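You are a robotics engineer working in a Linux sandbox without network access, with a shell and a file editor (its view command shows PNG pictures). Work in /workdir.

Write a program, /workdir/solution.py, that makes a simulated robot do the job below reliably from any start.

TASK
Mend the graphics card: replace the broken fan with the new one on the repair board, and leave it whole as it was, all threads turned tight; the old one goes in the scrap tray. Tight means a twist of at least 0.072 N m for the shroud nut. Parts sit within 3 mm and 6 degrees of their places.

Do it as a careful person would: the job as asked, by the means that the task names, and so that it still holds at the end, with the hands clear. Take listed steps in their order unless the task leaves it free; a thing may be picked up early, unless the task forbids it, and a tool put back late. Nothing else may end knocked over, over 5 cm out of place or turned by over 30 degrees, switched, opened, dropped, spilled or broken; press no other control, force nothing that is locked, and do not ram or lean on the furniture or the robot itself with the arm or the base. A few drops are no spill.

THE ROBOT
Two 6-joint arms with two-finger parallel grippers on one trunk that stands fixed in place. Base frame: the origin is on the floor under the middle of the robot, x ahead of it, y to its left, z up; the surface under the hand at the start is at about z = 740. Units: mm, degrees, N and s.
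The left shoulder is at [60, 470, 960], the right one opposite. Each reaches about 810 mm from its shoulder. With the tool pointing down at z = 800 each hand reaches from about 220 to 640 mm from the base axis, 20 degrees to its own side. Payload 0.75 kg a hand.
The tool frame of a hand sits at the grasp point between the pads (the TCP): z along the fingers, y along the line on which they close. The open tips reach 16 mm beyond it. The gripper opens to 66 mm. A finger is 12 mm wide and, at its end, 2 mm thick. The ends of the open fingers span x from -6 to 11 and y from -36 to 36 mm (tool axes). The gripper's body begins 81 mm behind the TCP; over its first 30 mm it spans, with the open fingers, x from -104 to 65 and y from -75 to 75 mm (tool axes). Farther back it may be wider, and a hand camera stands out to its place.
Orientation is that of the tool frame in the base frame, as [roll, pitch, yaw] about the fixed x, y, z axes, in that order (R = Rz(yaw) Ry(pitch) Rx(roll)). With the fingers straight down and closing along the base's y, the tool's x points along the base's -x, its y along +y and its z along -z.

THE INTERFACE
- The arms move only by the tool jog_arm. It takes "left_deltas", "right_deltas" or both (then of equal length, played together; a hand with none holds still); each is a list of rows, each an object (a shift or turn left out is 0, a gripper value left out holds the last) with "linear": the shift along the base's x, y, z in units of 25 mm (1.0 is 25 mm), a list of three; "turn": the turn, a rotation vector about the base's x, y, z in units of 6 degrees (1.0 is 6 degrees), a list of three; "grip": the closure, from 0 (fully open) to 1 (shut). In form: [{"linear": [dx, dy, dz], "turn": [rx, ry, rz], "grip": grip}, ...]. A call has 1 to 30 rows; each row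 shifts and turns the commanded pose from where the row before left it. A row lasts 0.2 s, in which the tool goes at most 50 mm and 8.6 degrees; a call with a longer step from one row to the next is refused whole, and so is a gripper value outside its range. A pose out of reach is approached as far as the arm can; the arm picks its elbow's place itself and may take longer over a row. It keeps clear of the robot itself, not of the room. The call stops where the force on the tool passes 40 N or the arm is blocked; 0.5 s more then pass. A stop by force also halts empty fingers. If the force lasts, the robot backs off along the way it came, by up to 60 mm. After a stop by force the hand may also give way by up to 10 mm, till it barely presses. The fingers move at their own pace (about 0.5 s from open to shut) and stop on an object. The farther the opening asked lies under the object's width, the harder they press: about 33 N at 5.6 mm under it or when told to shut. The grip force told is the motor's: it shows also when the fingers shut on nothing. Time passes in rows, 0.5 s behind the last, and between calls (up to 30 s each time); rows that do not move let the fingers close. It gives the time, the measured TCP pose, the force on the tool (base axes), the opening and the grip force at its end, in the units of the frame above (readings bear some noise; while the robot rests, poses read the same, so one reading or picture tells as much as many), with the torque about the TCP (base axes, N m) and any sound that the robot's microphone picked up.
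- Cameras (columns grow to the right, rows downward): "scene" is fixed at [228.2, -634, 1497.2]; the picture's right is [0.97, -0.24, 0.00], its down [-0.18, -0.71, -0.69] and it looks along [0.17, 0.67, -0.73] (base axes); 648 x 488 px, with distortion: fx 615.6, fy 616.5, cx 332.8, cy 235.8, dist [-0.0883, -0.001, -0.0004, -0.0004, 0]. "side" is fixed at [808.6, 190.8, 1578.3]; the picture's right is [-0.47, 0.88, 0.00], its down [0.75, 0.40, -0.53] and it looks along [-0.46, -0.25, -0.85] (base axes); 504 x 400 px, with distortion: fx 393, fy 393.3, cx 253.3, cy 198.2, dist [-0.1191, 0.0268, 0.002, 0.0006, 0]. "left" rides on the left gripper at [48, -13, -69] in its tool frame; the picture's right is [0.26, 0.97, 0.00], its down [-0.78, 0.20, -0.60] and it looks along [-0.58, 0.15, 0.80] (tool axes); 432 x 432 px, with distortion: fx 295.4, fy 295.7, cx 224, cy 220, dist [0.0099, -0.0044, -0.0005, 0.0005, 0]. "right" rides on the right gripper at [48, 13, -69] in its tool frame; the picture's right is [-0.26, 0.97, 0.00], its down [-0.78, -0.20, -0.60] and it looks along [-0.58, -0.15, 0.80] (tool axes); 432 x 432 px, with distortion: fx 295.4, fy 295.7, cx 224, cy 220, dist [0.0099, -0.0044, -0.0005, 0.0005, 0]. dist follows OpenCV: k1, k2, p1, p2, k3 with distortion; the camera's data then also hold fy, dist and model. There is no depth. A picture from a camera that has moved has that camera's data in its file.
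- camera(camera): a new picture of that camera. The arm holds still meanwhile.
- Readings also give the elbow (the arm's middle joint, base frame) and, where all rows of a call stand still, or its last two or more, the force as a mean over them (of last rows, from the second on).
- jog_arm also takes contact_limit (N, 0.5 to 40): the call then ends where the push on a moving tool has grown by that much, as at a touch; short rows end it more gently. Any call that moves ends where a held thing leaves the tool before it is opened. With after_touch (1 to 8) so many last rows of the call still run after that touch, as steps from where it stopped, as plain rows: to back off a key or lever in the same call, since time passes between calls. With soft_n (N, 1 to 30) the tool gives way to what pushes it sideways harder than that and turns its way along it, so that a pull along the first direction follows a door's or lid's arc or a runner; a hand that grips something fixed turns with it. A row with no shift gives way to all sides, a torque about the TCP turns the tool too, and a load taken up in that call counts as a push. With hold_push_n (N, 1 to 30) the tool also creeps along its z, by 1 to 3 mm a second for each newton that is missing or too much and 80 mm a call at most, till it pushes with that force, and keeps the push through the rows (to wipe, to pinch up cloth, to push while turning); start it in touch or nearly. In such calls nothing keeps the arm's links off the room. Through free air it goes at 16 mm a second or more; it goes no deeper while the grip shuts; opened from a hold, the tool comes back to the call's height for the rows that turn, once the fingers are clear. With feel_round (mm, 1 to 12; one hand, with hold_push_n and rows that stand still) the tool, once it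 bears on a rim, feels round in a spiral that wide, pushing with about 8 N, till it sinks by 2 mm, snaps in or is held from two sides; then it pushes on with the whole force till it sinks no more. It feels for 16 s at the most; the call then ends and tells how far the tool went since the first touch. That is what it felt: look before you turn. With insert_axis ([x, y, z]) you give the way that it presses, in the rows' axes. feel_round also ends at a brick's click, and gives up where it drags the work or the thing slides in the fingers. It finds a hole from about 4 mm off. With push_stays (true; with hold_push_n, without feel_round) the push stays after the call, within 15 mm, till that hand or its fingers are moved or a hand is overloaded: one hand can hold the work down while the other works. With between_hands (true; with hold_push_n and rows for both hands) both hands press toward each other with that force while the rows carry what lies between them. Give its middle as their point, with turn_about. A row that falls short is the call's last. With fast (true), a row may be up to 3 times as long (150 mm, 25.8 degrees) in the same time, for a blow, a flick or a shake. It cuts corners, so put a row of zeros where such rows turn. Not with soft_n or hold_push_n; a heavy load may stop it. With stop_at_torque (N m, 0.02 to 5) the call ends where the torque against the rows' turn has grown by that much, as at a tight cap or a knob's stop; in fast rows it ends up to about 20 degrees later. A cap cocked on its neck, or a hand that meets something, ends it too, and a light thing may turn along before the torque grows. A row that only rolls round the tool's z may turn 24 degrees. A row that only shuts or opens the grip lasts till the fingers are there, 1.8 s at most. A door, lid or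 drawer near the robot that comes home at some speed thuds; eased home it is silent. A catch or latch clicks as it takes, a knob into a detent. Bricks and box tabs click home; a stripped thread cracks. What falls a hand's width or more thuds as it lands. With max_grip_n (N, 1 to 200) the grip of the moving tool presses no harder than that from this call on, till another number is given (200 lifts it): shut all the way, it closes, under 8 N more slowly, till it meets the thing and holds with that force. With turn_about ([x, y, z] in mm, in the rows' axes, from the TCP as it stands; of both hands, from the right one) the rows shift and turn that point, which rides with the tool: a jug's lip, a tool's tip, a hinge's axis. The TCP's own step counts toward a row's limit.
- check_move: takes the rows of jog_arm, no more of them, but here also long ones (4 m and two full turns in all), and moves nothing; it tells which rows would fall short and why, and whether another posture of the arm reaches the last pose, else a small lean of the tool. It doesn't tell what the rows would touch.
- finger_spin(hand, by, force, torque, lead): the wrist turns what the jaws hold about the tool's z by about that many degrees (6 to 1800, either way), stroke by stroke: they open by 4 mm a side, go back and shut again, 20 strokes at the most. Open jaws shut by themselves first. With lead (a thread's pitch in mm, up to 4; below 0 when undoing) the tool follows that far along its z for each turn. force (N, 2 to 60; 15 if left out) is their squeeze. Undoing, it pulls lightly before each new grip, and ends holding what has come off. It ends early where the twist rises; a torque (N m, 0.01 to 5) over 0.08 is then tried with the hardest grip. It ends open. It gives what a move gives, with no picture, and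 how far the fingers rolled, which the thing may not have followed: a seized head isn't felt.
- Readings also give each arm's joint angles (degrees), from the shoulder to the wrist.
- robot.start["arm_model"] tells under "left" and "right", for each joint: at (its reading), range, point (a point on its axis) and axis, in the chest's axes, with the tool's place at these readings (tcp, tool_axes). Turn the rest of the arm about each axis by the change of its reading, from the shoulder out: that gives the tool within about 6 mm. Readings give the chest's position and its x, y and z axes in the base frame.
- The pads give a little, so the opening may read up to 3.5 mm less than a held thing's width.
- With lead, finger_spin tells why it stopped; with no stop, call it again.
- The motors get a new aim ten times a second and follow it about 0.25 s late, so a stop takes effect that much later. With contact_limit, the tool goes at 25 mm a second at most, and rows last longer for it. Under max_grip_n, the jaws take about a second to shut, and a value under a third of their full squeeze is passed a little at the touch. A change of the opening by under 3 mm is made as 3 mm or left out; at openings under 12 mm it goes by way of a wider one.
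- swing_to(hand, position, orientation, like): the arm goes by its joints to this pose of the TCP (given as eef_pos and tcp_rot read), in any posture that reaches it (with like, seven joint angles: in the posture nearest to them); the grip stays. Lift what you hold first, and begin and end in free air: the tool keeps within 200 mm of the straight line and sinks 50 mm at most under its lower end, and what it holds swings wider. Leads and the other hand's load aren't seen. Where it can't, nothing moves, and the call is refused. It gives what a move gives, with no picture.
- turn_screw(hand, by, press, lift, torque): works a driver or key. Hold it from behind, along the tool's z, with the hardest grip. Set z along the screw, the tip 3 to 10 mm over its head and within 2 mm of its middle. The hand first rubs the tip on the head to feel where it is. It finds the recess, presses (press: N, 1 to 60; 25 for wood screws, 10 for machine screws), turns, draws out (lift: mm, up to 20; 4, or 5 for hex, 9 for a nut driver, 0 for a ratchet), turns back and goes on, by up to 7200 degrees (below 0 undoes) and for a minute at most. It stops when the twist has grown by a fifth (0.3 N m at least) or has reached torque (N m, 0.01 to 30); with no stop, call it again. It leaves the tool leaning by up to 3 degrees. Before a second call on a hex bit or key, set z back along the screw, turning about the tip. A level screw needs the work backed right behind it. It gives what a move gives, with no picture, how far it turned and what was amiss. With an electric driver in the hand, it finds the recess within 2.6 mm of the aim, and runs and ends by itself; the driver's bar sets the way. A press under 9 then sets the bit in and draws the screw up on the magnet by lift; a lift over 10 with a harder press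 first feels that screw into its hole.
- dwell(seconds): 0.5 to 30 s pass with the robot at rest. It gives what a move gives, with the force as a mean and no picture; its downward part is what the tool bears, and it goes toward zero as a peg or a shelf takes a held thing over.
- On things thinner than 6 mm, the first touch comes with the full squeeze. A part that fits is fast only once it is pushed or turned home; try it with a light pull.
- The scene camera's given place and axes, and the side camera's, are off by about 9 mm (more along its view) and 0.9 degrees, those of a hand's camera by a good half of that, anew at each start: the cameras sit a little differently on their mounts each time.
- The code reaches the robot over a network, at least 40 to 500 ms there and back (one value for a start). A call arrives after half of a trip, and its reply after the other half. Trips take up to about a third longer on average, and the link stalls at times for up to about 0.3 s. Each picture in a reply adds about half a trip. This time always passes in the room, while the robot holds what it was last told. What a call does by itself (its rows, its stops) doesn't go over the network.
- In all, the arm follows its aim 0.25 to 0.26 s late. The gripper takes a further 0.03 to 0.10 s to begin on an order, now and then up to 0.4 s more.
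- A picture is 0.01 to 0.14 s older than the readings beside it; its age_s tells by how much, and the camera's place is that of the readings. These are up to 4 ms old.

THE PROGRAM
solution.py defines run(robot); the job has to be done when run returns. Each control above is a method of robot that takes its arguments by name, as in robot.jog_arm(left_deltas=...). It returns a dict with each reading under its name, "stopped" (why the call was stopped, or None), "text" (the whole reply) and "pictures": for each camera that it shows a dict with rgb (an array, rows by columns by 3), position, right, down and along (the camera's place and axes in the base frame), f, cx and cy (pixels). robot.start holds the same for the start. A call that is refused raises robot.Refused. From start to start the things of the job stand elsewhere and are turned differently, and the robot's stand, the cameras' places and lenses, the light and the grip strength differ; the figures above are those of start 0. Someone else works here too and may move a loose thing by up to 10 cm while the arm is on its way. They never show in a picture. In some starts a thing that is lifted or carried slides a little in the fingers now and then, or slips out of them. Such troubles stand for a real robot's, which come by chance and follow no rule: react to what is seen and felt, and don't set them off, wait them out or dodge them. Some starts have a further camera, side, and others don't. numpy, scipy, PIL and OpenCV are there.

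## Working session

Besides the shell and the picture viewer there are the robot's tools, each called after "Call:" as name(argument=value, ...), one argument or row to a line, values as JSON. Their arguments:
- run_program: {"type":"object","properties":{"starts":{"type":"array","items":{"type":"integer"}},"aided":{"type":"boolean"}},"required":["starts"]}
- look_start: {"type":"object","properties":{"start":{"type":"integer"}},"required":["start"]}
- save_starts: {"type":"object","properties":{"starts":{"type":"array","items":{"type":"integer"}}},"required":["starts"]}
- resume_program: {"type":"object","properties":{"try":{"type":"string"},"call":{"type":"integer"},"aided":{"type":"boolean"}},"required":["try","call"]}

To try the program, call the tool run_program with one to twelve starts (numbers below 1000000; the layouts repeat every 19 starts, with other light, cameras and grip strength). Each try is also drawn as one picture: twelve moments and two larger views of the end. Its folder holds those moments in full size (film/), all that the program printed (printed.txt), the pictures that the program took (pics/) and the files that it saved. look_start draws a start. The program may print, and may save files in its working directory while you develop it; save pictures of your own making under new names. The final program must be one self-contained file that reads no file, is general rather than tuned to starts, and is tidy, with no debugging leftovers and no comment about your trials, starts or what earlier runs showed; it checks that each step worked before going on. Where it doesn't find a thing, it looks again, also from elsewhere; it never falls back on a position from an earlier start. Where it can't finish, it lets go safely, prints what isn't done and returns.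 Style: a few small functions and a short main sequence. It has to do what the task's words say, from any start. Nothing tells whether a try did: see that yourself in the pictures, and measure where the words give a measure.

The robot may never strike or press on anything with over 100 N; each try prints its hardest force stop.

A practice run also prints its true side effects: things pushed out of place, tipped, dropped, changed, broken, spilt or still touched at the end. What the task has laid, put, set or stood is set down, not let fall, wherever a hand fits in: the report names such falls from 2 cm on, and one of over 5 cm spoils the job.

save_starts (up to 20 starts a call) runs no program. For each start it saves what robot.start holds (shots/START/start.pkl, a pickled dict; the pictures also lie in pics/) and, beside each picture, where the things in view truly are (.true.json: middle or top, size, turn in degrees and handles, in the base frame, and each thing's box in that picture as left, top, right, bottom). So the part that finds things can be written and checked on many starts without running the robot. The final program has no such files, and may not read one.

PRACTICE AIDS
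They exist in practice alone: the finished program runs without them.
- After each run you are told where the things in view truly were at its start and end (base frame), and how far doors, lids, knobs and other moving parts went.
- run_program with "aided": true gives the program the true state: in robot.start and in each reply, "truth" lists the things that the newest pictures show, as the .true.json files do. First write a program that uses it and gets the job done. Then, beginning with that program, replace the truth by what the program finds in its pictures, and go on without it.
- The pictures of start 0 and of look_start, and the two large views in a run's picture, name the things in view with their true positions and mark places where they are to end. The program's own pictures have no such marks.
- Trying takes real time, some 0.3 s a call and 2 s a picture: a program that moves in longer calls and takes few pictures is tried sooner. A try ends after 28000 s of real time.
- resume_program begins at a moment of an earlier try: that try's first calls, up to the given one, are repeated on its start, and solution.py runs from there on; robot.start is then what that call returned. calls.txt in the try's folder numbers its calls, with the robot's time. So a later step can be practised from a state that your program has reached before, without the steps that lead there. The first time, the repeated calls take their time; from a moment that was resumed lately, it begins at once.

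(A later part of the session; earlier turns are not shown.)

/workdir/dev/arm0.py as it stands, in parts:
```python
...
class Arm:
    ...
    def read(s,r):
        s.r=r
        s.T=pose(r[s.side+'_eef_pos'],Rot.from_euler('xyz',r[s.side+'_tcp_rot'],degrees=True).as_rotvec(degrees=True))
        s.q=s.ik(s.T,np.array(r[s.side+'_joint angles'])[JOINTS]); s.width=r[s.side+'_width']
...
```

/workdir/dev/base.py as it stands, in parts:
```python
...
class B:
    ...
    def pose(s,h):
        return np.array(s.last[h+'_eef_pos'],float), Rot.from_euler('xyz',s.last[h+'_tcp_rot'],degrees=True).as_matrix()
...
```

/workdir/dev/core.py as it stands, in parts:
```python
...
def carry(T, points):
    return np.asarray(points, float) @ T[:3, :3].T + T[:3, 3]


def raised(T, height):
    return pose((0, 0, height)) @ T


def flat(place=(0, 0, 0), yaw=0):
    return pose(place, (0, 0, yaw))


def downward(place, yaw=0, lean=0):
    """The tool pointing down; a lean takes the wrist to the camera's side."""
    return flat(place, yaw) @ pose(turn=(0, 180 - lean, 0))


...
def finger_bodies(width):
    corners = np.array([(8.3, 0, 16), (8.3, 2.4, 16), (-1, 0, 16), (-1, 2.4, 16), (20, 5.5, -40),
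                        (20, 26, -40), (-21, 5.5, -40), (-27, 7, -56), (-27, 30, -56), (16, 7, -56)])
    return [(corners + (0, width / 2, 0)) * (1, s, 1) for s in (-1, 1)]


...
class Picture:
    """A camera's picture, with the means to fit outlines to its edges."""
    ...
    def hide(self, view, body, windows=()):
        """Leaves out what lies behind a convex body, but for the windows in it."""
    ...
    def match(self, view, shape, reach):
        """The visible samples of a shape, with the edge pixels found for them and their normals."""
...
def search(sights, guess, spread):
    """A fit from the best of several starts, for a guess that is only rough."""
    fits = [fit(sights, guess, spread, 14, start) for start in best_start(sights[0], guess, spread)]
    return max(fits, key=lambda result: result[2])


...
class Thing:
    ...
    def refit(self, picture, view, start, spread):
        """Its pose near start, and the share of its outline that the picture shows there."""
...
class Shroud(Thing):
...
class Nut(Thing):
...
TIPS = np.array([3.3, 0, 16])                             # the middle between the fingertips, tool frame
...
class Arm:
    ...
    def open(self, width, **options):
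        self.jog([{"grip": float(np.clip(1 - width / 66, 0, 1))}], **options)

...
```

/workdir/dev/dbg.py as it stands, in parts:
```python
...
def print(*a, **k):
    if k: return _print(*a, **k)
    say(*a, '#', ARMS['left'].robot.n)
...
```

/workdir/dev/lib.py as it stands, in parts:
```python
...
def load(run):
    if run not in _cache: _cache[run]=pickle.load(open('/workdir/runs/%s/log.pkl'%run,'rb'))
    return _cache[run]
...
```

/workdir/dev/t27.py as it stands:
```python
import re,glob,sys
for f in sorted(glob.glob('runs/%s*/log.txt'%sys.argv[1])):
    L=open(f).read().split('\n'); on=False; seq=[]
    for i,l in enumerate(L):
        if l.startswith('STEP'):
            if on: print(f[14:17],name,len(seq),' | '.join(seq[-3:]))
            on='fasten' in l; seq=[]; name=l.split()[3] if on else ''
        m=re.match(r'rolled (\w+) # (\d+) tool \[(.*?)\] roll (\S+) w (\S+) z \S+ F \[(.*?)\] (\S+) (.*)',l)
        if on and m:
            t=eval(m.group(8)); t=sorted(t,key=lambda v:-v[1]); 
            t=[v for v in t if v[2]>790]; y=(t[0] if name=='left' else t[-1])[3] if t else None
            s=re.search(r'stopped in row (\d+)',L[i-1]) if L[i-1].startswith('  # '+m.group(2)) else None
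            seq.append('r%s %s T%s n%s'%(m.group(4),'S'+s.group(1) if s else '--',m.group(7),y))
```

```bash
cd /workdir; python3 dev/t27.py 039 | awk '{print $1,$2,$3,$9,$10,$11,$12,$14,$15,$16,$17}'; for r in runs/039*; do echo -n "${r#runs/} "; for s in 6 7 8 9; do awk "/STEP $s /,/STEP $((s+1)) /" $r/log.txt | grep -c "^pressed" | tr '\n' ' '; done; echo; done
```

```text
100 left 9 r-91.8 S8 T-0.09 n169 r-77.6 S9 T-0.04 n166
100 right 9 r-82.6 S9 T-0.11 n-120 r-79.2 S4 T-0.04 n-124
102 left 9 r-78.2 S10 T-0.18 n166 r-74.6 S4 T-0.03 n163
102 right 9 r-80.4 S10 T-0.14 n130 r-79.9 S3 T-0.18 n129
11/ left 9 r-100.8 S8 T-0.06 n-176 r-99.6 S3 T-0.04 n-176
11/ right 9 r-75.5 S10 T0.01 n-113 r-47.0 -- T0.19 n-116
110 left 11 r-154.7 S3 T-0.09 n176 r-153.4 S3 T-0.16 n176
110 right 9 r-67.4 S11 T-0.12 n-122 r-64.2 S4 T0.01 n-126
114 left 9 r-78.3 S11 T-0.12 n-176 r-61.6 S11 T-0.14 n176
114 right 9 r-66.2 S12 T-0.05 n-113 r-64.9 S3 T-0.03 n-113
115 left 9 r-71.6 S10 T-0.11 n171 r-69.0 S3 T0.03 n168
115 right 9 r-77.3 S11 T-0.05 n-108 r-74.5 S3 T-0.12 n-109
116 left 9 r-73.8 S11 T-0.05 n-106 r-58.2 S10 T-0.05 n-110
116 right 9 r-99.1 S8 T-0.11 n-111 r-96.2 S4 T-0.09 n-111
117 left 9 r-79.5 S10 T-0.13 n167 r-79.2 S3 T-0.13 n166
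117 right 9 r-57.4 S12 T-0.12 n-123 r-54.8 S3 T-0.08 n-125
118 left 9 r-65.7 S12 T-0.12 n157 r-64.2 S3 T-0.08 n156
118 right 9 r-85.8 S9 T-0.05 n173 r-84.1 S4 T-0.13 n170
223 left 9 r-87.7 S9 T-0.09 n176 r-86.2 S3 T-0.1 n174
223 right 9 r-87.3 S9 T-0.09 n-112 r-85.0 S3 T-0.09 n-115
224 left 9 r-78.5 S10 T-0.1 n-173 r-73.3 S5 T-0.02 n-177
224 right 9 r-81.0 S10 T-0.08 n-105 r-77.8 S3 T-0.01 n-109
4/l left 9 r-88.2 S9 T-0.09 n164 r-85.7 S3 T0.0 n162
4/l right 9 r-81.3 S10 T-0.1 n170 r-80.6 S3 T-0.09 n169
039_start100 1 1 6 2 
039_start102 1 1 2 3 
039_start11 1 1 2 2 
039_start110 1 1 2 2 
039_start114 1 2 2 2 
039_start115 1 1 20 2 
039_start116 1 1 2 2 
039_start117 1 1 2 2 
039_start118 1 1 2 2 
039_start223 1 1 2 2 
039_start224 1 1 2 2 
039_start4 1 1 2 2 
```

```bash
cd /workdir; cat dev/t44.py | head -30; ls runs/039_start110/n049*.jpg runs/039_start110/n051*.jpg; ls runs/*/log.pkl | wc -l; python3 - <<'E'
import re,glob,numpy as np
A=[];B=[];H=[]
for f in sorted(glob.glob('runs/03[789]*/log.txt')):
    t=open(f).read()
    for part in re.split(r'\nSTEP ',t):
        if not re.match(r'[89] fasten',part): continue
        L=[(float(m.group(2)),np.array(m.group(3).split(),float),int(m.group(1))) for m in re.finditer(r'refit \w+ nut # (\d+) (\S+) by \[.*?\] at \[(.*?)\]',part)]
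        L=[l for l in L if l[1][2]>30 and abs(l[1][0])<6]
        if L: A.append((L[0][0],round(L[0][1][2],1),f[5:17],L[0][2])); B+=[(l[0],round(l[1][2],1),f[5:17],l[2]) for l in L[1:]]
print(len(A),sorted(A)[:10]); print(len(B),sorted(B)[:10]); print(np.percentile([a[0] for a in A],[10,50,90]),np.percentile([a[0] for a in B],[10,50,90]))
print('z after release',np.percentile([a[1] for a in A],[0,10,50,90,100]),'tight',np.percentile([a[1] for a in B],[0,10,50,90,100]))
E
python3 -c "
import cv2,numpy as np
ims=[cv2.resize(cv2.imread('/workdir/runs/039_start110/n%04d.jpg'%n)[60:300,100:340],None,fx=2.5,fy=2.5,interpolation=cv2.INTER_CUBIC) for n in (491,517)]
cv2.imwrite('/workdir/a.png',np.hstack(ims))"
```

```text
exec(open('/workdir/dev/lib.py').read())
DATA=pickle.load(open('dev/capt.pkl','rb')); P=[]
for run,n,true,sg in DATA:
    if P and P[-1][3]!=run: _cache.clear()
    P.append((shot(run,n),true,sg,run))
def mk(rf,zf,rt,zt):
    def shape(eye):
        foot=ring((0,0,zf),rf); return [("steel", ring((0, 0, zt), rt)), ("cool", foot[facing(foot, eye)])]
    return shape
def ev(par,spread=(2,2,2,8,8,1)):
    R=[]
    for p,true,sg,run in P:
        x,_,h,s=fit([(p,lambda x:p.view@true@pose(x[:3],x[3:]),mk(*par))],np.zeros(6),np.diag(spread)**2,5)
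        R.append(np.r_[x[:5]*(sg,sg,1,sg,sg),s])
    R=np.array(R); return R.mean(0),R.std(0)
for par in [(6.35,0,8.16,20),(6.4,0,8.16,20),(6.4,0,8.1,20),(6.4,0,8.2,20),(6.2,-0.3,8.16,20),(6.4,0,8.16,20.3)]:
    print(par,*ev(par))
runs/039_start110/n0491.jpg
runs/039_start110/n0497.jpg
runs/039_start110/n0517.jpg
25
72 [(0.4, np.float64(41.0), '038_start206', 427), (0.47, np.float64(43.0), '038_start212', 434), (0.48, np.float64(41.2), '037_start211', 567), (0.48, np.float64(42.4), '038_start214', 535), (0.48, np.float64(43.8), '039_start115', 448), (0.53, np.float64(44.4), '038_start218', 431), (0.54, np.float64(43.1), '037_start206', 646), (0.54, np.float64(44.9), '039_start223', 544), (0.56, np.float64(44.4), '038_start220', 412), (0.58, np.float64(42.6), '037_start207', 408)]
73 [(0.32, np.float64(40.8), '039_start110', 491), (0.39, np.float64(41.2), '039_start110', 517), (0.44, np.float64(37.2), '037_start206', 726), (0.44, np.float64(37.8), '038_start206', 502), (0.46, np.float64(39.5), '038_start212', 515), (0.51, np.float64(40.9), '037_start208', 514), (0.53, np.float64(40.1), '038_start214', 489), (0.53, np.float64(40.6), '039_start224', 513), (0.55, np.float64(40.8), '038_start216', 523), (0.56, np.float64(40.1), '037_start207', 481)]
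[0.542 0.65  0.759] [0.534 0.66  0.74 ]
z after release [41.   42.31 43.9  44.69 45.  ] tight [37.2 38.4 40.  40.9 41.3]
```

View /workdir/a.png

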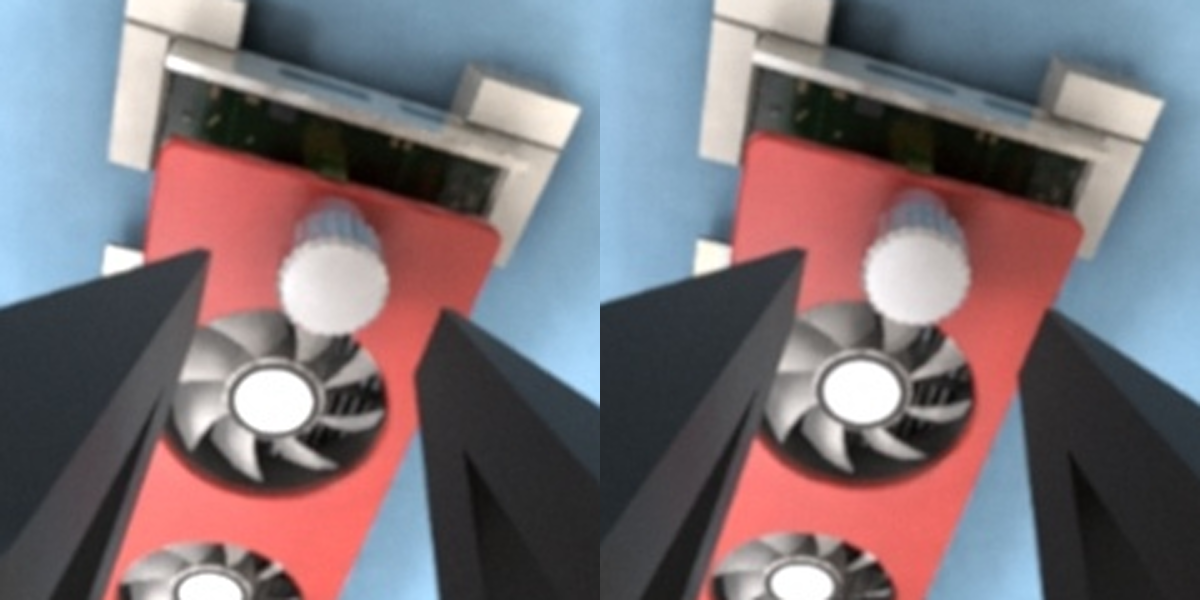

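```bash
cd /workdir; cat > dev/t45.py <<'E'
# dataset of nut pictures from the jpgs
exec(open('/workdir/dev/lib.py').read())
import re,glob
OUT=[]; sh=Shroud('s',flat((0,0,28))); nut=Nut('n')
for f in sorted(glob.glob('/workdir/runs/03[3789]*/log.txt')):
    d=os.path.dirname(f); S=pickle.load(open(d+'/snap.pkl','rb')); n0,start,arms,_,_=S[2]
    L=open(f).read().split('\n'); step=0; side=None; prev=None; k=0
    def pic(n,side,w):
        data=dict(start['pictures'][side]); data.pop('rgb'); return dict(file=d+'/n%04d.jpg'%n,data=data,mount=arms[side]['mount'],w=w)
    def mk(p):
        P=Picture(dict(p['data'],rgb=cv2.imread(p['file'])[:,:,::-1]))
        for b in finger_bodies(p['w']): P.hide(inv(p['mount']),b)
        return P
    for i,l in enumerate(L):
        if l.startswith('STEP'): step=int(l.split()[1]); k=0
        m=re.match(r'  locate (\w+) # (\d+)',l)
        if m: side,ln=m.group(1),int(m.group(2))
        if l.startswith('  choose'): k=0; straight="0, 0, 0," in l
        if l.startswith('rolled'): prev='rolled'
        if l.startswith('pressed'): prev='pressed'
        m=re.match(r'  refit (left|right) nut # (\d+) (\S+) by \[.*?\] at \[(.*?)\] (.*)',l)
        if not m or int(m.group(2))!=ln or step not in (8,9): continue
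        at=np.array(m.group(4).split(),float); p=pic(ln,side,28.3); P=mk(p); yaw=-90 if side=='left' else 90; tr=eval(m.group(5))
        if at[2]>30 and abs(at[0])<6:
            y=69*np.sign(at[1]); z=41 if prev=='rolled' else 45
            if not any(t[2]-758 in (z,z+1) and t[4]<2 for t in tr): continue
            cam=downward((0,y,100 if z==41 else 96),yaw)@p['mount']; best=None
            for dz in (0,6):
                r=search([(P,lambda x:inv(pose(x[:3])@pose((0,y,60))@pose(turn=x[3:])@pose((0,-y,-60))@raised(cam,dz))@sh.seat,sh.shape)],np.zeros(6),np.diag([4,4,5,2,2,2])**2)
                x=r[0]; v=inv(pose(x[:3])@pose((0,y,60))@pose(turn=x[3:])@pose((0,-y,-60))@raised(cam,dz))
                if best is None or r[2]>best[0][2]: best=(r,v)
            if best[0][3]<0.85: print('skip',d,ln,best[0][2:]); continue
            OUT.append(dict(p,kind='tight' if z==41 else 'stud',T=best[1]@flat((0,y,z)),share=float(m.group(3))))
        elif at[2]<5 and straight and k<3 and float(m.group(3))>0.5:
            h=(80,25,0)[k]; k+=1
            tool=raised(downward((0,0,8),yaw)@pose(-TIPS),h); v=inv(tool@p['mount'])
            T,s=nut.refit(P,v,np.eye(4),(4,4,3,0.7,0.7,1))
            if s<0.5: continue
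            C=v@T; up=C[:3,2]; c=carry(C,(0,0,15)); C[:3,3]+=c*(-at[2]/(c@up))
            OUT.append(dict(p,kind='board%d'%h,T=C,share=float(m.group(3))))
pickle.dump(OUT,open('/workdir/dev/nutset.pkl','wb')); import collections; print(collections.Counter(o['kind'] for o in OUT))
E
time python3 dev/t45.py
```

```text
skip /workdir/runs/033_start102 546 (30, 0.5172413793103449)
skip /workdir/runs/033_start112 558 (61, 0.5495495495495496)
skip /workdir/runs/039_start115 448 (46, 0.4423076923076923)
Counter({'board80': 106, 'board25': 98, 'board0': 98, 'tight': 94, 'stud': 90})
real	2m38.659s
user	2m37.688s
sys	0m0.616s
```

```bash
cd /workdir && ls dev | head -100 && wc -l dev/core.py dev/job.py dev/dbg.py && cat dev/mk.sh
```

```text
an1.py
arm0.py
base.py
calls.py
capt.pkl
core.py
core_v1.py
core_v2.py
core_v3.py
core_v4.py
core_v5.py
core_v6.py
core_v7.py
core_v8.py
crop.py
dbg.py
exp1.py
exp2.py
exp3.py
exp3lib.py
exp4.py
exp5.py
exp6.py
exp7.py
exp8.py
exp9.py
fallback_033.py
fallback_037.py
fallback_038.py
fing.pkl
fit004.pkl
job.py
job_v3.py
job_v4.py
job_v5.py
job_v6.py
job_v7.py
job_v8.py
joints.py
lags.pkl
lib.py
mk.sh
mont.py
mount004.pkl
nuts.pkl
nutset.pkl
o.png
ov.py
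plot.py
show.py
snaplib.py
t1.py
t10.py
t11.py
t12.py
t13.py
t14.py
t15.py
t2.py
t20.py
t21.py
t22.py
t23.py
t24.py
t25.py
t26.py
t27.py
t28.py
t3.py
t30.py
t31.py
t32.py
t33.py
t34.py
t35.py
t36.py
t37.py
t38.py
t4.py
t40.py
t41.py
t42.py
t43.py
t44.py
t45.py
t5.py
t6.py
t7.py
t8.py
t9.py
vis0.py
  659 dev/core.py
  477 dev/job.py
  127 dev/dbg.py
 1263 total
#!/bin/bash
# usage: mk.sh ["RESUME=('020_start9',3)" ...]
cd /workdir; (cat dev/core.py dev/job.py; for a in "$@"; do echo "$a"; done; cat dev/dbg.py) > solution.py; python3 -m py_compile solution.py && python3 -m pyflakes solution.py 2>/dev/null | head
```

```bash
cd /workdir && cat dev/core.py
```

```text
from itertools import product

import cv2
import numpy as np
from numpy.linalg import inv, norm
from scipy.ndimage import gaussian_filter1d, map_coordinates, maximum_filter1d
from scipy.spatial.transform import Rotation


class Mishap(Exception):
    """A step did not go as it was meant to."""


# ---------------------------------------------------------------- poses

def pose(place=(0, 0, 0), turn=(0, 0, 0)):
    """A 4 x 4 pose from a place and a rotation vector in degrees."""
    T = np.eye(4)
    T[:3, :3] = cv2.Rodrigues(np.radians(np.array(turn, float)))[0]
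    T[:3, 3] = place
    return T


def turn_of(R):
    return Rotation.from_matrix(R[:3, :3]).as_rotvec(degrees=True)


def gap(goal, T):
    """The shift and the turn that take pose T to the goal."""
    return np.r_[goal[:3, 3] - T[:3, 3], turn_of(goal[:3, :3] @ T[:3, :3].T)]


def carry(T, points):
    return np.asarray(points, float) @ T[:3, :3].T + T[:3, 3]


def raised(T, height):
    return pose((0, 0, height)) @ T


def flat(place=(0, 0, 0), yaw=0):
    return pose(place, (0, 0, yaw))


def downward(place, yaw=0, lean=0):
    """The tool pointing down; a lean takes the wrist to the camera's side."""
    return flat(place, yaw) @ pose(turn=(0, 180 - lean, 0))


def heading(T):
    return np.degrees(np.arctan2(-T[0, 1], T[1, 1]))


def wrapped(angle, period=360):
    return (angle + period / 2) % period - period / 2


def tilt(T):
    return np.degrees(np.arccos(np.clip(T[2, 2], -1, 1)))


def between(A, B, turn, share):
    """The pose part way from A to B, on a way that changes the heading by turn."""
    end = flat(yaw=-turn) @ B
    T = flat(yaw=turn * share) @ pose(turn=gap(end, A)[3:] * share) @ A
    T[:3, 3] = A[:3, 3] + (B[:3, 3] - A[:3, 3]) * share
    return T


# ---------------------------------------------------------------- outlines
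# An outline has a row for each sample: point, direction along the edge, direction out of the thing.

def line(a, b, out, step=2.5):
    a, b = np.array(a, float), np.array(b, float)
    count = max(2, int(norm(b - a) / step))
    share = (np.arange(count)[:, None] + 0.5) / count
    return np.c_[a + (b - a) * share, np.tile(np.r_[(b - a) / norm(b - a), out], (count, 1))]


def ring(middle, radius, sign=1, count=40):
    angle = np.arange(count) * 2 * np.pi / count
    out = np.c_[np.cos(angle), np.sin(angle), 0 * angle]
    return np.c_[np.array(middle) + radius * out, np.cross((0, 0, 1), out), sign * out]


def rectangle(x, y, z, corner):
    return np.vstack([line((s * x, corner - y, z), (s * x, y - corner, z), (s, 0, 0)) for s in (-1, 1)]
                     + [line((corner - x, s * y, z), (x - corner, s * y, z), (0, s, 0)) for s in (-1, 1)])


def hexagon(middle, radius):
    corners = ring(middle, radius, count=6)[:, :3]
    return np.vstack([line(0.85 * a + 0.15 * b, 0.15 * a + 0.85 * b, (a + b) / 2 - middle, 0.8)
                      for a, b in zip(corners, np.roll(corners, 1, 0))])


def facing(outline, eye):
    """Which samples have their wall turned to the eye."""
    sight = eye - outline[:, :3]
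    return (sight * outline[:, 6:]).sum(1) > 0.03 * norm(sight, axis=1)


def silhouette(outline, eye, depth):
    """The outline of an upright prism: walls that face the eye end at their foot."""
    seen = outline.copy()
    seen[facing(outline, eye), 2] -= depth
    return seen


def barrel(radius, end, angles):
    """The sides and the far end of a strip on a cylinder, which runs along y from the origin."""
    arc = radius * np.c_[np.sin(np.radians(angles)), 0 * angles, np.cos(np.radians(angles))]
    rim = arc + (0, end, 0)
    return np.vstack([line(arc[i], rim[i], (s, 0, 0), 1) for i, s in ((0, -1), (-1, 1))]
                     + [line(a, b, (0, np.sign(end), 0), 1) for a, b in zip(rim, rim[1:])])


def moved(outline, shift):
    return outline + np.r_[shift, np.zeros(6)]


def finger_outline(width):
    edges = []
    for s in (-1, 1):
        y = s * width / 2
        edges += [line((8.7, y + s * 3.1, 14.2), (15.9, y + s * 17.5, -20), (1, s, 1), 1.5),
                  line((-1.9, y + s * 0.15, 13.4), (-21.2, y + s * 5.5, -40), (-1, -s, 0), 2),
                  line((7, y, 16.1), (0.4, y - s * 0.1, 15.9), (0, 0, 1), 0.8)]
    return [("dark", np.vstack(edges))]


def finger_bodies(width):
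    corners = np.array([(8.3, 0, 16), (8.3, 2.4, 16), (-1, 0, 16), (-1, 2.4, 16), (20, 5.5, -40),
                        (20, 26, -40), (-21, 5.5, -40), (-27, 7, -56), (-27, 30, -56), (16, 7, -56)])
    return [(corners + (0, width / 2, 0)) * (1, s, 1) for s in (-1, 1)]


def hand_points(width):
    """Points that need room: along the fingers, under the body and the camera, and on the line of sight."""
    fingers = [np.linspace(body[:4], body[[4, 5, 7, 8]], 14).reshape(-1, 3) for body in finger_bodies(width)]
    x, y = np.mgrid[-112:69:10, -30:31:10].reshape(2, -1)
    sight = np.linspace((14, 0, 14), (52, 0, -60), 14)
    return np.vstack(fingers + [np.c_[x, y, np.interp(x, (-112, 68), (-73, -56))], sight])


# ---------------------------------------------------------------- pictures

class Picture:
    """A camera's picture, with the means to fit outlines to its edges."""

    def __init__(self, data):
        self.rgb = data["rgb"]
        self.focal = np.array([data["f"], data.get("fy", data["f"])])
        self.centre = np.array([data["cx"], data["cy"]])
        self.dist = np.array(data.get("dist", np.zeros(5)), float)
        self.given = pose(data["position"], turn_of(np.c_[data["right"], data["down"], data["along"]]))
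        self.hidden = np.zeros(self.rgb.shape[:2], np.uint8)
        r, g, b = np.moveaxis(self.rgb.astype(np.float32), 2, 0)
        self.layers = {"red": r - g, "cool": g - r, "warm": r - b, "pale": r, "steel": np.minimum(r - b, g - r + 30),
                       "drab": -np.abs(r - b - 25), "dark": -12 * np.sqrt(np.maximum(np.maximum(r, g), b))}

    def project(self, points):
        """Pixels of points that are given in the camera's frame."""
        k1, k2, p1, p2, k3 = self.dist
        x, y = (points[:, :2] / np.maximum(points[:, 2:], 1)).T
        rr = np.minimum(x * x + y * y, 2)
        radial = 1 + rr * (k1 + rr * (k2 + rr * k3))
        return np.c_[x * radial + 2 * p1 * x * y + p2 * (rr + 2 * x * x),
                     y * radial + 2 * p2 * x * y + p1 * (rr + 2 * y * y)] * self.focal + self.centre

    def hide(self, view, body, windows=()):
        """Leaves out what lies behind a convex body, but for the windows in it."""
        cover = np.zeros_like(self.hidden)
        for points, value in [(body, 1)] + [(window, 0) for window in windows]:
            hull = cv2.convexHull(self.project(carry(view, points)).clip(-3000, 3000).astype(np.int32))
            cv2.fillConvexPoly(cover, hull, value)
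            cv2.polylines(cover, [hull], True, 1, 6)
        self.hidden |= cover

    def shows(self, pixels):
        cell = np.round(pixels).astype(int)
        within = cell.clip(4, np.array(self.hidden.shape[::-1]) - 5)
        return (cell == within).all(1) & (self.hidden[within[:, 1], within[:, 0]] == 0)

    def sample(self, layer, view, points):
        """A layer's values at those of the points that show."""
        pixels = self.project(carry(view, points))
        return map_coordinates(self.layers[layer], pixels[self.shows(pixels)].T[::-1], order=1)

    def trace(self, view, outline):
        """Pixels and outward normals of an outline."""
        pixels, along, out = (self.project(carry(view, outline[:, :3] + 0.2 * step))
                              for step in (0, outline[:, 3:6], outline[:, 6:]))
        normals = (along - pixels)[:, ::-1] * (1, -1)
        normals *= np.sign((normals * (out - pixels)).sum(1, keepdims=True))
        return pixels, normals / (norm(normals, axis=1, keepdims=True) + 1e-9)

    def edges(self, layer, pixels, normals, reach):
        """How far along each normal the layer falls off; NaN where it doesn't."""
        steps = np.arange(-reach - 2, reach + 2.1, 0.5)
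        probes = pixels[:, None] + steps[:, None] * normals[:, None]
        aside = normals[:, None, ::-1] * (1, -1)
        profile = sum(map_coordinates(self.layers[layer], (probes + k * aside).T[::-1], order=1, mode="nearest")
                      for k in (-1, 0, 1)).T / 3
        fall = -2 * gaussian_filter1d(profile, 1.4, axis=1, order=1)
        before, here, after = fall[:, 3:-5], fall[:, 4:-4], fall[:, 5:-3]
        peaks = here * ((here >= before) & (here >= after) & (here > 4)) * np.exp(-0.5 * (steps[4:-4] / reach) ** 2)
        best = np.arange(len(pixels)), peaks.argmax(1)
        bend = np.minimum(before[best] - 2 * here[best] + after[best], -1e-6)
        offset = steps[4:-4][best[1]] + 0.25 * (before[best] - after[best]) / bend
        return np.where(peaks[best] > 0, offset, np.nan)

    def match(self, view, shape, reach):
        """The visible samples of a shape, with the edge pixels found for them and their normals."""
        found = [np.zeros((0, 7))]
        for layer, outline in shape(inv(view)[:3, 3]):
            pixels, normals = self.trace(view, outline)
            seen = self.shows(pixels)
            if seen.any():
                offset = self.edges(layer, pixels[seen], normals[seen], reach)
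                found.append(np.c_[outline[seen, :3], pixels[seen] + offset[:, None] * normals[seen], normals[seen]])
        return np.vstack(found)

    def miss(self, view, found):
        return ((found[:, 3:5] - self.project(carry(view, found[:, :3]))) * found[:, 5:]).sum(1)


def fit(sights, guess, spread, reach, start=None):
    """Refines parameters, known as guess with covariance spread, until shapes lie on their edges.

    A sight is (picture, view, shape): view(x) is the shape's pose in the camera's frame, and
    shape(eye) gives its outlines. Returns the parameters, their covariance, and for how many
    samples, and what share of those in view, an edge lies within a pixel.
    """
    x, prior = np.array(guess if start is None else start, float), inv(spread)
    for reach in [r for r in (20, 14, 10, 7, 5, 3.5, 2.5, 2) if r <= reach]:
        found = [picture.match(view(x), shape, reach) for picture, view, shape in sights]

        def misses(values):
            return np.concatenate([picture.miss(view(values), f) for (picture, view, _), f in zip(sights, found)])

        miss = misses(x)
        known = np.isfinite(miss)
        slope = np.stack([(miss - misses(x + step))[known] / 0.01 for step in np.eye(len(x)) * 0.01], 1)
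        change = np.zeros(len(x))
        for scale in reach / np.array([1, 2, 3, 3.5, 3.5]):
            weight = (1 + ((miss[known] - slope @ change) / scale) ** 2) ** -2 / (reach / 2) ** 2
            information = slope.T @ (slope * weight[:, None]) + prior
            change = np.linalg.solve(information, slope.T @ (weight * miss[known]) - prior @ (x - guess))
        x = x + change
    hits = int((np.abs(misses(x)) < 1).sum())
    return x, inv(information), hits, hits / max(len(miss), 1)


def best_start(sight, guess, spread, count=600):
    """Of many parameters drawn around the guess, those that put the shape most nearly on edges."""
    picture, view, shape = sight
    draws = np.random.default_rng(0).multivariate_normal(guess, spread, count)
    scores = np.zeros(count)
    for layer, outline in shape(inv(view(guess))[:3, 3]):
        smooth = cv2.GaussianBlur(picture.layers[layer], (0, 0), 3)
        slope = np.dstack(np.gradient(smooth)[::-1])
        for i, x in enumerate(draws):
            pixels, normals = picture.trace(view(x), outline)
            seen = picture.shows(pixels)
            columns, rows = np.round(pixels[seen]).astype(int).T
            scores[i] += (-(slope[rows, columns] * normals[seen]).sum(1)).clip(0, 8).sum()
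    return draws[np.argsort(-scores)[:6]]


def search(sights, guess, spread):
    """A fit from the best of several starts, for a guess that is only rough."""
    fits = [fit(sights, guess, spread, 14, start) for start in best_start(sights[0], guess, spread)]
    return max(fits, key=lambda result: result[2])


# ---------------------------------------------------------------- things

STUDS = np.array([(0, 69, 0), (0, -69, 0)])


class Thing:
    """A part or the tray. Its frame lies under its middle; its pose is given in the card's frame.

    Each kind has a size, and a shape: for an eye's place, its outlines, each with the picture
    layer in which it stands out.
    """

    symmetry = 180     # the least turn after which it is the same again
    grips = [(0, 0)]   # the turns and shifts of the hand with which it can be taken
    depth = 3          # how far above its foot the fingertips take it
    squeeze = 20       # the most that the fingers press it, N
    sure = 0.8         # the share of its outline that has to show where it lies free
    windows = ()       # openings through which the camera sees

    def __init__(self, name, seat=None):
        self.name, self.seat, self.pose, self.lost = name, seat, None, False

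    @property
    def blocks(self):
        """The room that it takes up, as boxes: the middle's x and y, then the size."""
        return [(0, 0, *self.size)]

    @property
    def opening(self):
        return min(self.size[0] + 12, 66)

    @property
    def corners(self):
        return np.array([(x, y, z) for x in (-0.5, 0.5) for y in (-0.5, 0.5) for z in (0, 1)]) * self.size

    @property
    def seated(self):
        return self.pose is not None and self.seat is not None and not self.lost and self.sits(self.pose)

    def sits(self, T):
        """Whether a pose is that of its seat."""
        off = gap(T, self.seat)
        return norm(off[:2]) < 3 and off[2] < 1.5 and tilt(T) < 4

    def refit(self, picture, view, start, spread):
        """Its pose near start, and the share of its outline that the picture shows there."""
        sights = [(picture, lambda x: view @ start @ pose(x[:3], x[3:]), self.shape)]
        guess, spread = np.zeros(6), np.diag(spread) ** 2
        x, _, hits, share = fit(sights, guess, spread, 5)
        if share < self.sure:
            farther = search(sights, guess, spread)
            if farther[2] > 1.15 * hits:
                x, _, hits, share = farther
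        samples = sum(len(outline) for _, outline in self.shape(inv(view @ start)[:3, 3]))
        return start @ pose(x[:3], x[3:]), min(share, 2 * hits / samples)

    def spot(self, picture, view, level=0):
        """Poses at a level, likeliest first, at which its outline follows the picture's edges."""
        ys, xs = np.mgrid[-420:420, -240:280]
        pixels = picture.project(carry(view, np.c_[xs.ravel(), ys.ravel(), np.full(xs.size, level + self.size[2])]))
        yaws = np.arange(0, self.symmetry, 250 / self.size.max())
        scores = np.zeros((len(yaws),) + xs.shape, np.float32)
        for layer, outline in self.shape(np.array([0, 0, 1e4])):
            plan = cv2.remap(picture.layers[layer], pixels.astype(np.float32).reshape(*xs.shape, 2), None, 1)
< truncated lines 341-349 >
...       score += cv2.filter2D(part, -1, kernel, borderType=cv2.BORDER_CONSTANT)
        best = scores.max(0)
        for _ in range(4):
            cell = np.unravel_index(best.argmax(), best.shape)
            yield flat((xs[cell], ys[cell], level), wrapped(yaws[scores[:, cell[0], cell[1]].argmax()], self.symmetry))
            best[np.hypot(xs - xs[cell], ys - ys[cell]) < self.size[0] / 2] = 0


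class Card(Thing):
    """The card in its brackets, known by its contacts and by the posts under its studs."""

    size = np.array([82, 190, 49])
    blocks = [(-4, 0, 72, 170, 12), (0, 0, 54, 172, 26)] + [(x, y, 10, 10, 49) for x, y, _ in STUDS] \
        + [(0, y, 82, 25, 16) for y in (-82.5, 82.5)]

    def shape(self, eye):
        contacts = moved(rectangle(2.9, 43.9, 0, 0.5), (-37.2, -2.5, 11.7))
        return [("warm", np.vstack([contacts] + [hexagon(stud + (0, 0, 38.5), 4.68) for stud in STUDS]))]


class Tray(Thing):
    size = np.array([110, 130, 25])

    def shape(self, eye):
        return [("warm", silhouette(rectangle(55, 65, 25, 8), eye, 25))]


class Shroud(Thing):
    size, sure = np.array([58, 156, 13]), 0.9
    rise = 10.5   # how far above its seat it meets its studs
    grips = [(0, shift) for shift in range(-30, 31, 10)]
    windows = [ring((0, y, 12), 22)[:, :3] for y in (-31, 31)]

    def shape(self, eye):
        outline = np.vstack([rectangle(29.05, 78.1, 13, 4)] + [ring((0, y, 13), 22.85, -1) for y in (-31, 31)])
        return [("red", outline[~facing(outline, eye)])]


class Fan(Thing):
    size, symmetry, sure, rise = np.array([50, 50, 12]), 90, 0.72, 5.5
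    grips = [(turn, 0) for turn in range(0, 360, 90)]
    frame, hub = "dark", "pale"

    def shape(self, eye):
        return [(self.frame, silhouette(rectangle(25, 25, 12, 4), eye, 12)),
                ("dark", np.vstack([ring((x, y, 12), 2.15, count=12) for x in (-20, 20) for y in (-20, 20)])),
                (self.hub, ring((0, 0, 11.65), 7.6, count=32))]


class BrokenFan(Fan):
    frame, hub = "drab", "warm"


class Nut(Thing):
    size, symmetry, sure, rise, depth, squeeze = np.array([16, 16, 20]), 1, 0.58, 3.5, 8, 200
    grips = [(turn, 0) for turn in range(0, 360, 30)]

    def sits(self, T):
        off = gap(T, self.seat)
        return norm(off[:2]) < 4.5 and off[2] < 3

    def shape(self, eye):
        foot = ring((0, 0, 0), 6.35)
        return [("steel", ring((0, 0, 20), 8.16)), ("cool", foot[facing(foot, eye)])]


class ToppledNut(Thing):
    """A nut on its side, with its head towards -y."""

    size, symmetry, sure, depth = np.array([16, 20, 16]), 360, 0.77, 2.5
    grips = [(0, -5), (180, 5), (90, 0), (-90, 0)]
    upright = pose((0, 10, 8), (90, 0, 0))   # the nut's own frame

    def shape(self, eye):
        middle, half = np.degrees(np.arctan2(eye[0], eye[2])) / 2, np.linspace(-1, 1, 5)
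        bright = np.vstack([barrel(8.1, -9.85, middle + 80 * half), barrel(6.05, 9.85, middle + 65 * half)])
        return [("steel", moved(bright, (0, 0, 8)))]


# ---------------------------------------------------------------- arms

JOINTS = [0, 1, 3, 4, 5, 6]
FRICTION = np.array([0.13, 0.8, 0.37, 0.14, 0.16, 0.1])   # degrees by which each joint trails its command
SMALLEST = np.array([0.04, 0.08, 0.07, 0.1, 0.1, 0.15])   # degrees below which a joint is left alone
STIFFNESS = np.array([1.0, 2.3, 2.7, 0.6, 1.3, 0.2])      # N m per degree
ROLL = 165                                                # degrees that the wrist rolls either way
WORK_AREA = np.array([360, 0, 748])                       # the middle of what lies before the robot, base frame
OFFSETS = np.array([1.2, 0.8, 0.8, 2.5, 2.5, 5.0])        # degrees by which each joint's reading may be off
TRUNK = (186, 838)                                        # x and z of the corner of the trunk's foot, with a margin
TIPS = np.array([3.3, 0, 16])                             # the middle between the fingertips, tool frame
BODY = np.array([(-104, 25, -140), (-104, 25, -81), (-45, 75, -81), (45, 75, -81), (65, 25, -81)])
HAND = np.vstack(finger_bodies(66) + [BODY, BODY * (1, -1, 1)])   # the corners of the open hand


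class Arm:
    """One arm and its camera. Poses are true poses in the card's frame."""

    def __init__(self, robot, side):
        self.robot, self.side, self.sign = robot, side, 1 if side == "left" else -1
        self.yaw = -90 * self.sign
        self.rest = downward((20, 350 * self.sign, 200), self.yaw)
        model, chest = robot.start["arm_model"][side], np.array(robot.start["chest position"])
        self.at = np.array(model["at"])[JOINTS]
        self.range = np.array(model["range"])[JOINTS]
        self.points = np.array(model["point"])[JOINTS] + chest
        self.axes = np.array(model["axis"])[JOINTS]
        self.axes /= norm(self.axes, axis=1, keepdims=True)
        self.tcp = pose(model["tcp"] + chest, turn_of(np.array(model["tool_axes"]).T))
        self.errors = np.r_[np.zeros(6), -WORK_AREA, 0]   # joint offsets, then the base's place and yaw
        self.spread = np.diag(np.r_[OFFSETS, 12, 12, 5, 5] ** 2)
        self.friction, self.sag = FRICTION, np.array([0, -1.1, -0.4, 0, 0, 0])
        self.q = self.at
        self.read(robot.start)
        self.command, self.halted = self.reading.copy(), False   # after a halt the command is only roughly known
        self.mount = inv(self.reading) @ Picture(robot.start["pictures"][side]).given
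        self.load = self.grasp = None

    def chain(self, q):
        """The tool's pose in the base frame at these joint angles, and its change per degree."""
        T, axes, points = np.eye(4), [], []
        for axis, point, angle in zip(self.axes, self.points, q - self.at):
            axes.append(T[:3, :3] @ axis)
            points.append(carry(T, point))
            joint = pose(point, axis * angle)
            joint[:3, 3] -= joint[:3, :3] @ point
            T = T @ joint
        T = T @ self.tcp
        return T, np.r_[np.radians(np.cross(axes, T[:3, 3] - points)).T, np.transpose(axes)]

    def solve(self, goal, q):
        """The joint angles, near q, for a pose in the base frame."""
        for _ in range(40):
            T, slope = self.chain(q)
            step = np.linalg.solve(slope.T @ slope + 1e-3 * np.eye(6), slope.T @ gap(goal, T))
            q = (q + step / max(1, np.abs(step).max() / 12)).clip(*self.range.T)
            if np.abs(step).max() < 0.003:
                break
        return q

    def placed(self, errors):
        return flat(errors[6:9], errors[9]) @ self.chain(self.q + errors[:6])[0]

    @property
    def tool(self):
        return self.placed(self.errors)

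    @property
    def held(self):
        return self.tool @ self.grasp

    @property
    def view(self):
        return inv(self.tool @ self.mount)

    @property
    def rolled(self):
        """The wrist's roll, clockwise as seen from above."""
        return -self.sign * self.q[5]

    def in_base(self, T):
        return inv(flat(self.errors[6:9], self.errors[9])) @ T

    def anchor(self, T):
        """Makes a flat pose the origin of the arm's frame."""
        base = inv(T) @ flat(self.errors[6:9], self.errors[9])
        self.errors[6:] = *base[:3, 3], heading(base)

    def angles_for(self, goal, near):
        return self.solve(self.in_base(goal), near + self.errors[:6]) - self.errors[:6]

    def stretch(self, goal):
        """The share of its easy reach that a pose takes; one at the trunk or past the wrist's roll is beyond it."""
        T = self.in_base(goal)
        x, y, z = carry(T, (0, 0, -200)) - self.points[1]
        at_trunk = (carry(T, HAND)[:, ::2] < TRUNK).all(1).any()
        return norm((x, y, z)) / 584 + at_trunk + (abs(wrapped(np.degrees(np.arctan2(y, x)) - heading(T))) > ROLL)

    def read(self, reply):
        self.reply, before = reply, self.q
        turn = Rotation.from_euler("xyz", reply[self.side + "_tcp_rot"], degrees=True)
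        self.reading = pose(reply[self.side + "_eef_pos"], turn.as_rotvec(degrees=True))
        self.q = self.solve(self.reading, np.array(reply[self.side + "_joint angles"])[JOINTS])
        self.width, self.twist = reply[self.side + "_width"], reply[self.side + "_wrist_torque"][2]
        self.spread[:6, :6] += np.diag(np.minimum(0.03 + 0.01 * np.abs(self.q - before), 0.15) ** 2)

    def jog(self, rows, **options):
        for first in range(0, len(rows), 30):
            self.read(self.robot.jog_arm(**{self.side + "_deltas": rows[first:first + 30]}, **options))
            if self.reply["stopped"] or "out of reach" in self.reply["text"]:
                self.command, self.halted = self.chain(self.q + self.sag)[0], True
                break

    def swing(self, goal):
        """A move by the joints, after which the commanded pose is known exactly."""
        q = self.angles_for(goal, self.at * (1, 1, 1, 1, 1, 0)) + self.sag
        self.command, self.halted = self.chain(q)[0], False
        turn = Rotation.from_matrix(self.command[:3, :3]).as_euler("xyz", degrees=True)
        self.read(self.robot.swing_to(hand=self.side, position=list(self.command[:3, 3]), orientation=list(turn),
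                                      like=list(np.insert(q, 2, 0))))

    def rows_to(self, q, longest=48):
        """The rows that take the command to these joint angles."""
        goal = self.chain(q)[0]
        step, self.command = gap(goal, self.command), goal
        count = int(max(norm(step[:3]) / longest, norm(step[3:]) / 8.4)) + 1
        return [{"linear": list(step[:3] / 25 / count), "turn": list(step[3:] / 6 / count)} for _ in range(count)]

    def steer(self, goal, step=30, free=True):
        """One straight move, with each joint's command leading it by what its friction takes."""
        start, q, rows = self.tool, self.q, []
        turn = self.rolled - wrapped(self.rolled - heading(goal) + heading(start))
        count = int(max(norm(gap(goal, start)[:3]) / step, abs(turn) / 7.5, norm(goal[:3, 2] - start[:3, 2]) * 10)) + 1
        for i in range(1, count + 1):
            onward = self.angles_for(between(start, goal, turn, i / count), q)
            way = np.clip((onward - q) * count / SMALLEST, -1, 1)
            if i == 1:
                rows += self.rows_to(q + self.sag + 0.7 * way * self.friction)
            q = onward
            rows += self.rows_to(q + self.sag + way * self.friction)
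        self.jog(rows)
        if free and not self.reply["stopped"]:
            short = (q - self.q).clip(-1, 1) * (np.abs(way) == 1)
            self.sag += short * (0.7 if count > 3 else 0.35)
            self.friction = (self.friction + 0.12 * short * way).clip(0.6 * FRICTION, 1.6 * FRICTION)

    def go(self, goal, within, step=30):
        """Steers through free air until the tool is that near its goal."""
        sag, lasting = self.sag.copy(), []
        for attempt in range(14):
            self.steer(goal, step)
            miss = gap(goal, self.tool)
            lasting = lasting[-2:] + [miss[:3]]
            if self.reply["stopped"] or attempt > 2 and (np.dot(lasting, miss[:3]) > (within + 3) ** 2).all():
                self.sag = sag
                raise Mishap(f"the {self.side} arm was held up")
            if max(norm(miss[:2]), abs(miss[2]) / 2, norm(miss[3:])) < within * (1 + attempt / 8):
                return
        self.sag = sag

    def lean_on(self, force):
        """Leaves the joints where they are, pressing down with this force (pulling, below 0)."""
        torque = np.degrees(self.chain(self.q)[1][2]) / 1000 * -force
        self.jog(self.rows_to(self.q + self.sag + torque / STIFFNESS, 3))

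    def roll_to(self, angle, step=23.5, **options):
        """Rolls the wrist, and tells whether a rising twist ended that."""
        turn = angle - self.rolled
        count = int(abs(turn) / step) + 1
        rows = [{"turn": list(self.command[:3, 2] * turn / 6 / count)}] * count
        self.command = self.command @ pose(turn=(0, 0, turn))
        self.jog(rows, **options)
        if self.reply["stopped"] and "torque" not in self.reply["stopped"]:
            raise Mishap(f"the {self.side} wrist was stopped: {self.reply['stopped']}")
        return bool(self.reply["stopped"])

    def open(self, width, **options):
        self.jog([{"grip": float(np.clip(1 - width / 66, 0, 1))}], **options)

    def unroll(self):
        self.roll_to(wrapped(self.rolled + heading(self.tool) - self.yaw))

    def picture(self):
        """A new picture, from which the load's pose in the hand is corrected; fingers and load are left out of it."""
        picture = Picture(self.robot.camera(camera=self.side)["pictures"][self.side])
        for body in finger_bodies(self.width):
            picture.hide(inv(self.mount), body)
        if self.load:
            slide = self.load.size[0] / 11
            grasp, share = self.load.refit(picture, inv(self.mount), self.grasp, (0.7, slide, slide, 2 * slide, 1, 1.5))
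            if share > 0.6 * self.load.sure:
                self.grasp = grasp
            picture.hide(inv(self.mount) @ self.grasp, self.load.corners, self.load.windows)
        return picture

    def calibrate(self):
        """Finds how the camera sits on its mount, from the fingers at two openings."""
        sights, given = [], self.mount
        for width in (38, 66):
            self.open(width)
            outline = finger_outline(self.width)
            picture = Picture(self.robot.camera(camera=self.side)["pictures"][self.side])
            sights.insert(0, (picture, lambda x: inv(given @ pose(x[:3], x[3:])), lambda eye, o=outline: o))
        x, _, _, share = search(sights, np.zeros(6), np.diag([4, 4, 8, 0.5, 0.5, 0.5]) ** 2)
        self.mount = given @ pose(x[:3], x[3:])
        return share

    def locate(self, picture, marks):
        """Corrects the arm's errors from a picture of things that are fixed in the card's frame."""
        sights = [(picture, lambda x, T=mark.pose: inv(self.placed(x) @ self.mount) @ T, mark.shape) for mark in marks]
        self.spread[6:, 6:] += np.diag([0.3, 0.3, 0.1, 0.15]) ** 2
        result = fit(sights, self.errors, self.spread, 7)
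        if result[3] < 0.6:
            result = max(result, search(sights, self.errors, self.spread), key=lambda r: r[2])
        if result[2] > 30 and result[3] > 0.5:
            self.errors, self.spread = result[:2]
            return True
        return False

    def bring(self, goal, within, step=30):
        """Takes the load to a pose."""
        self.go(goal @ inv(self.grasp), within, step)
        if not self.holds(self.load):
            raise Mishap(f"the {self.load.name} left the fingers")

    def holds(self, thing):
        return abs(self.width - thing.size[0]) < 4.5

    def grip(self, thing, turn=0, shift=0, lean=0):
        """The tool's pose in the frame of a thing that it holds."""
        tips = (0, shift, thing.depth + 4.7 * abs(np.sin(np.radians(lean))))
        return flat(yaw=turn) @ downward(tips, self.yaw, lean) @ pose(-TIPS)
```

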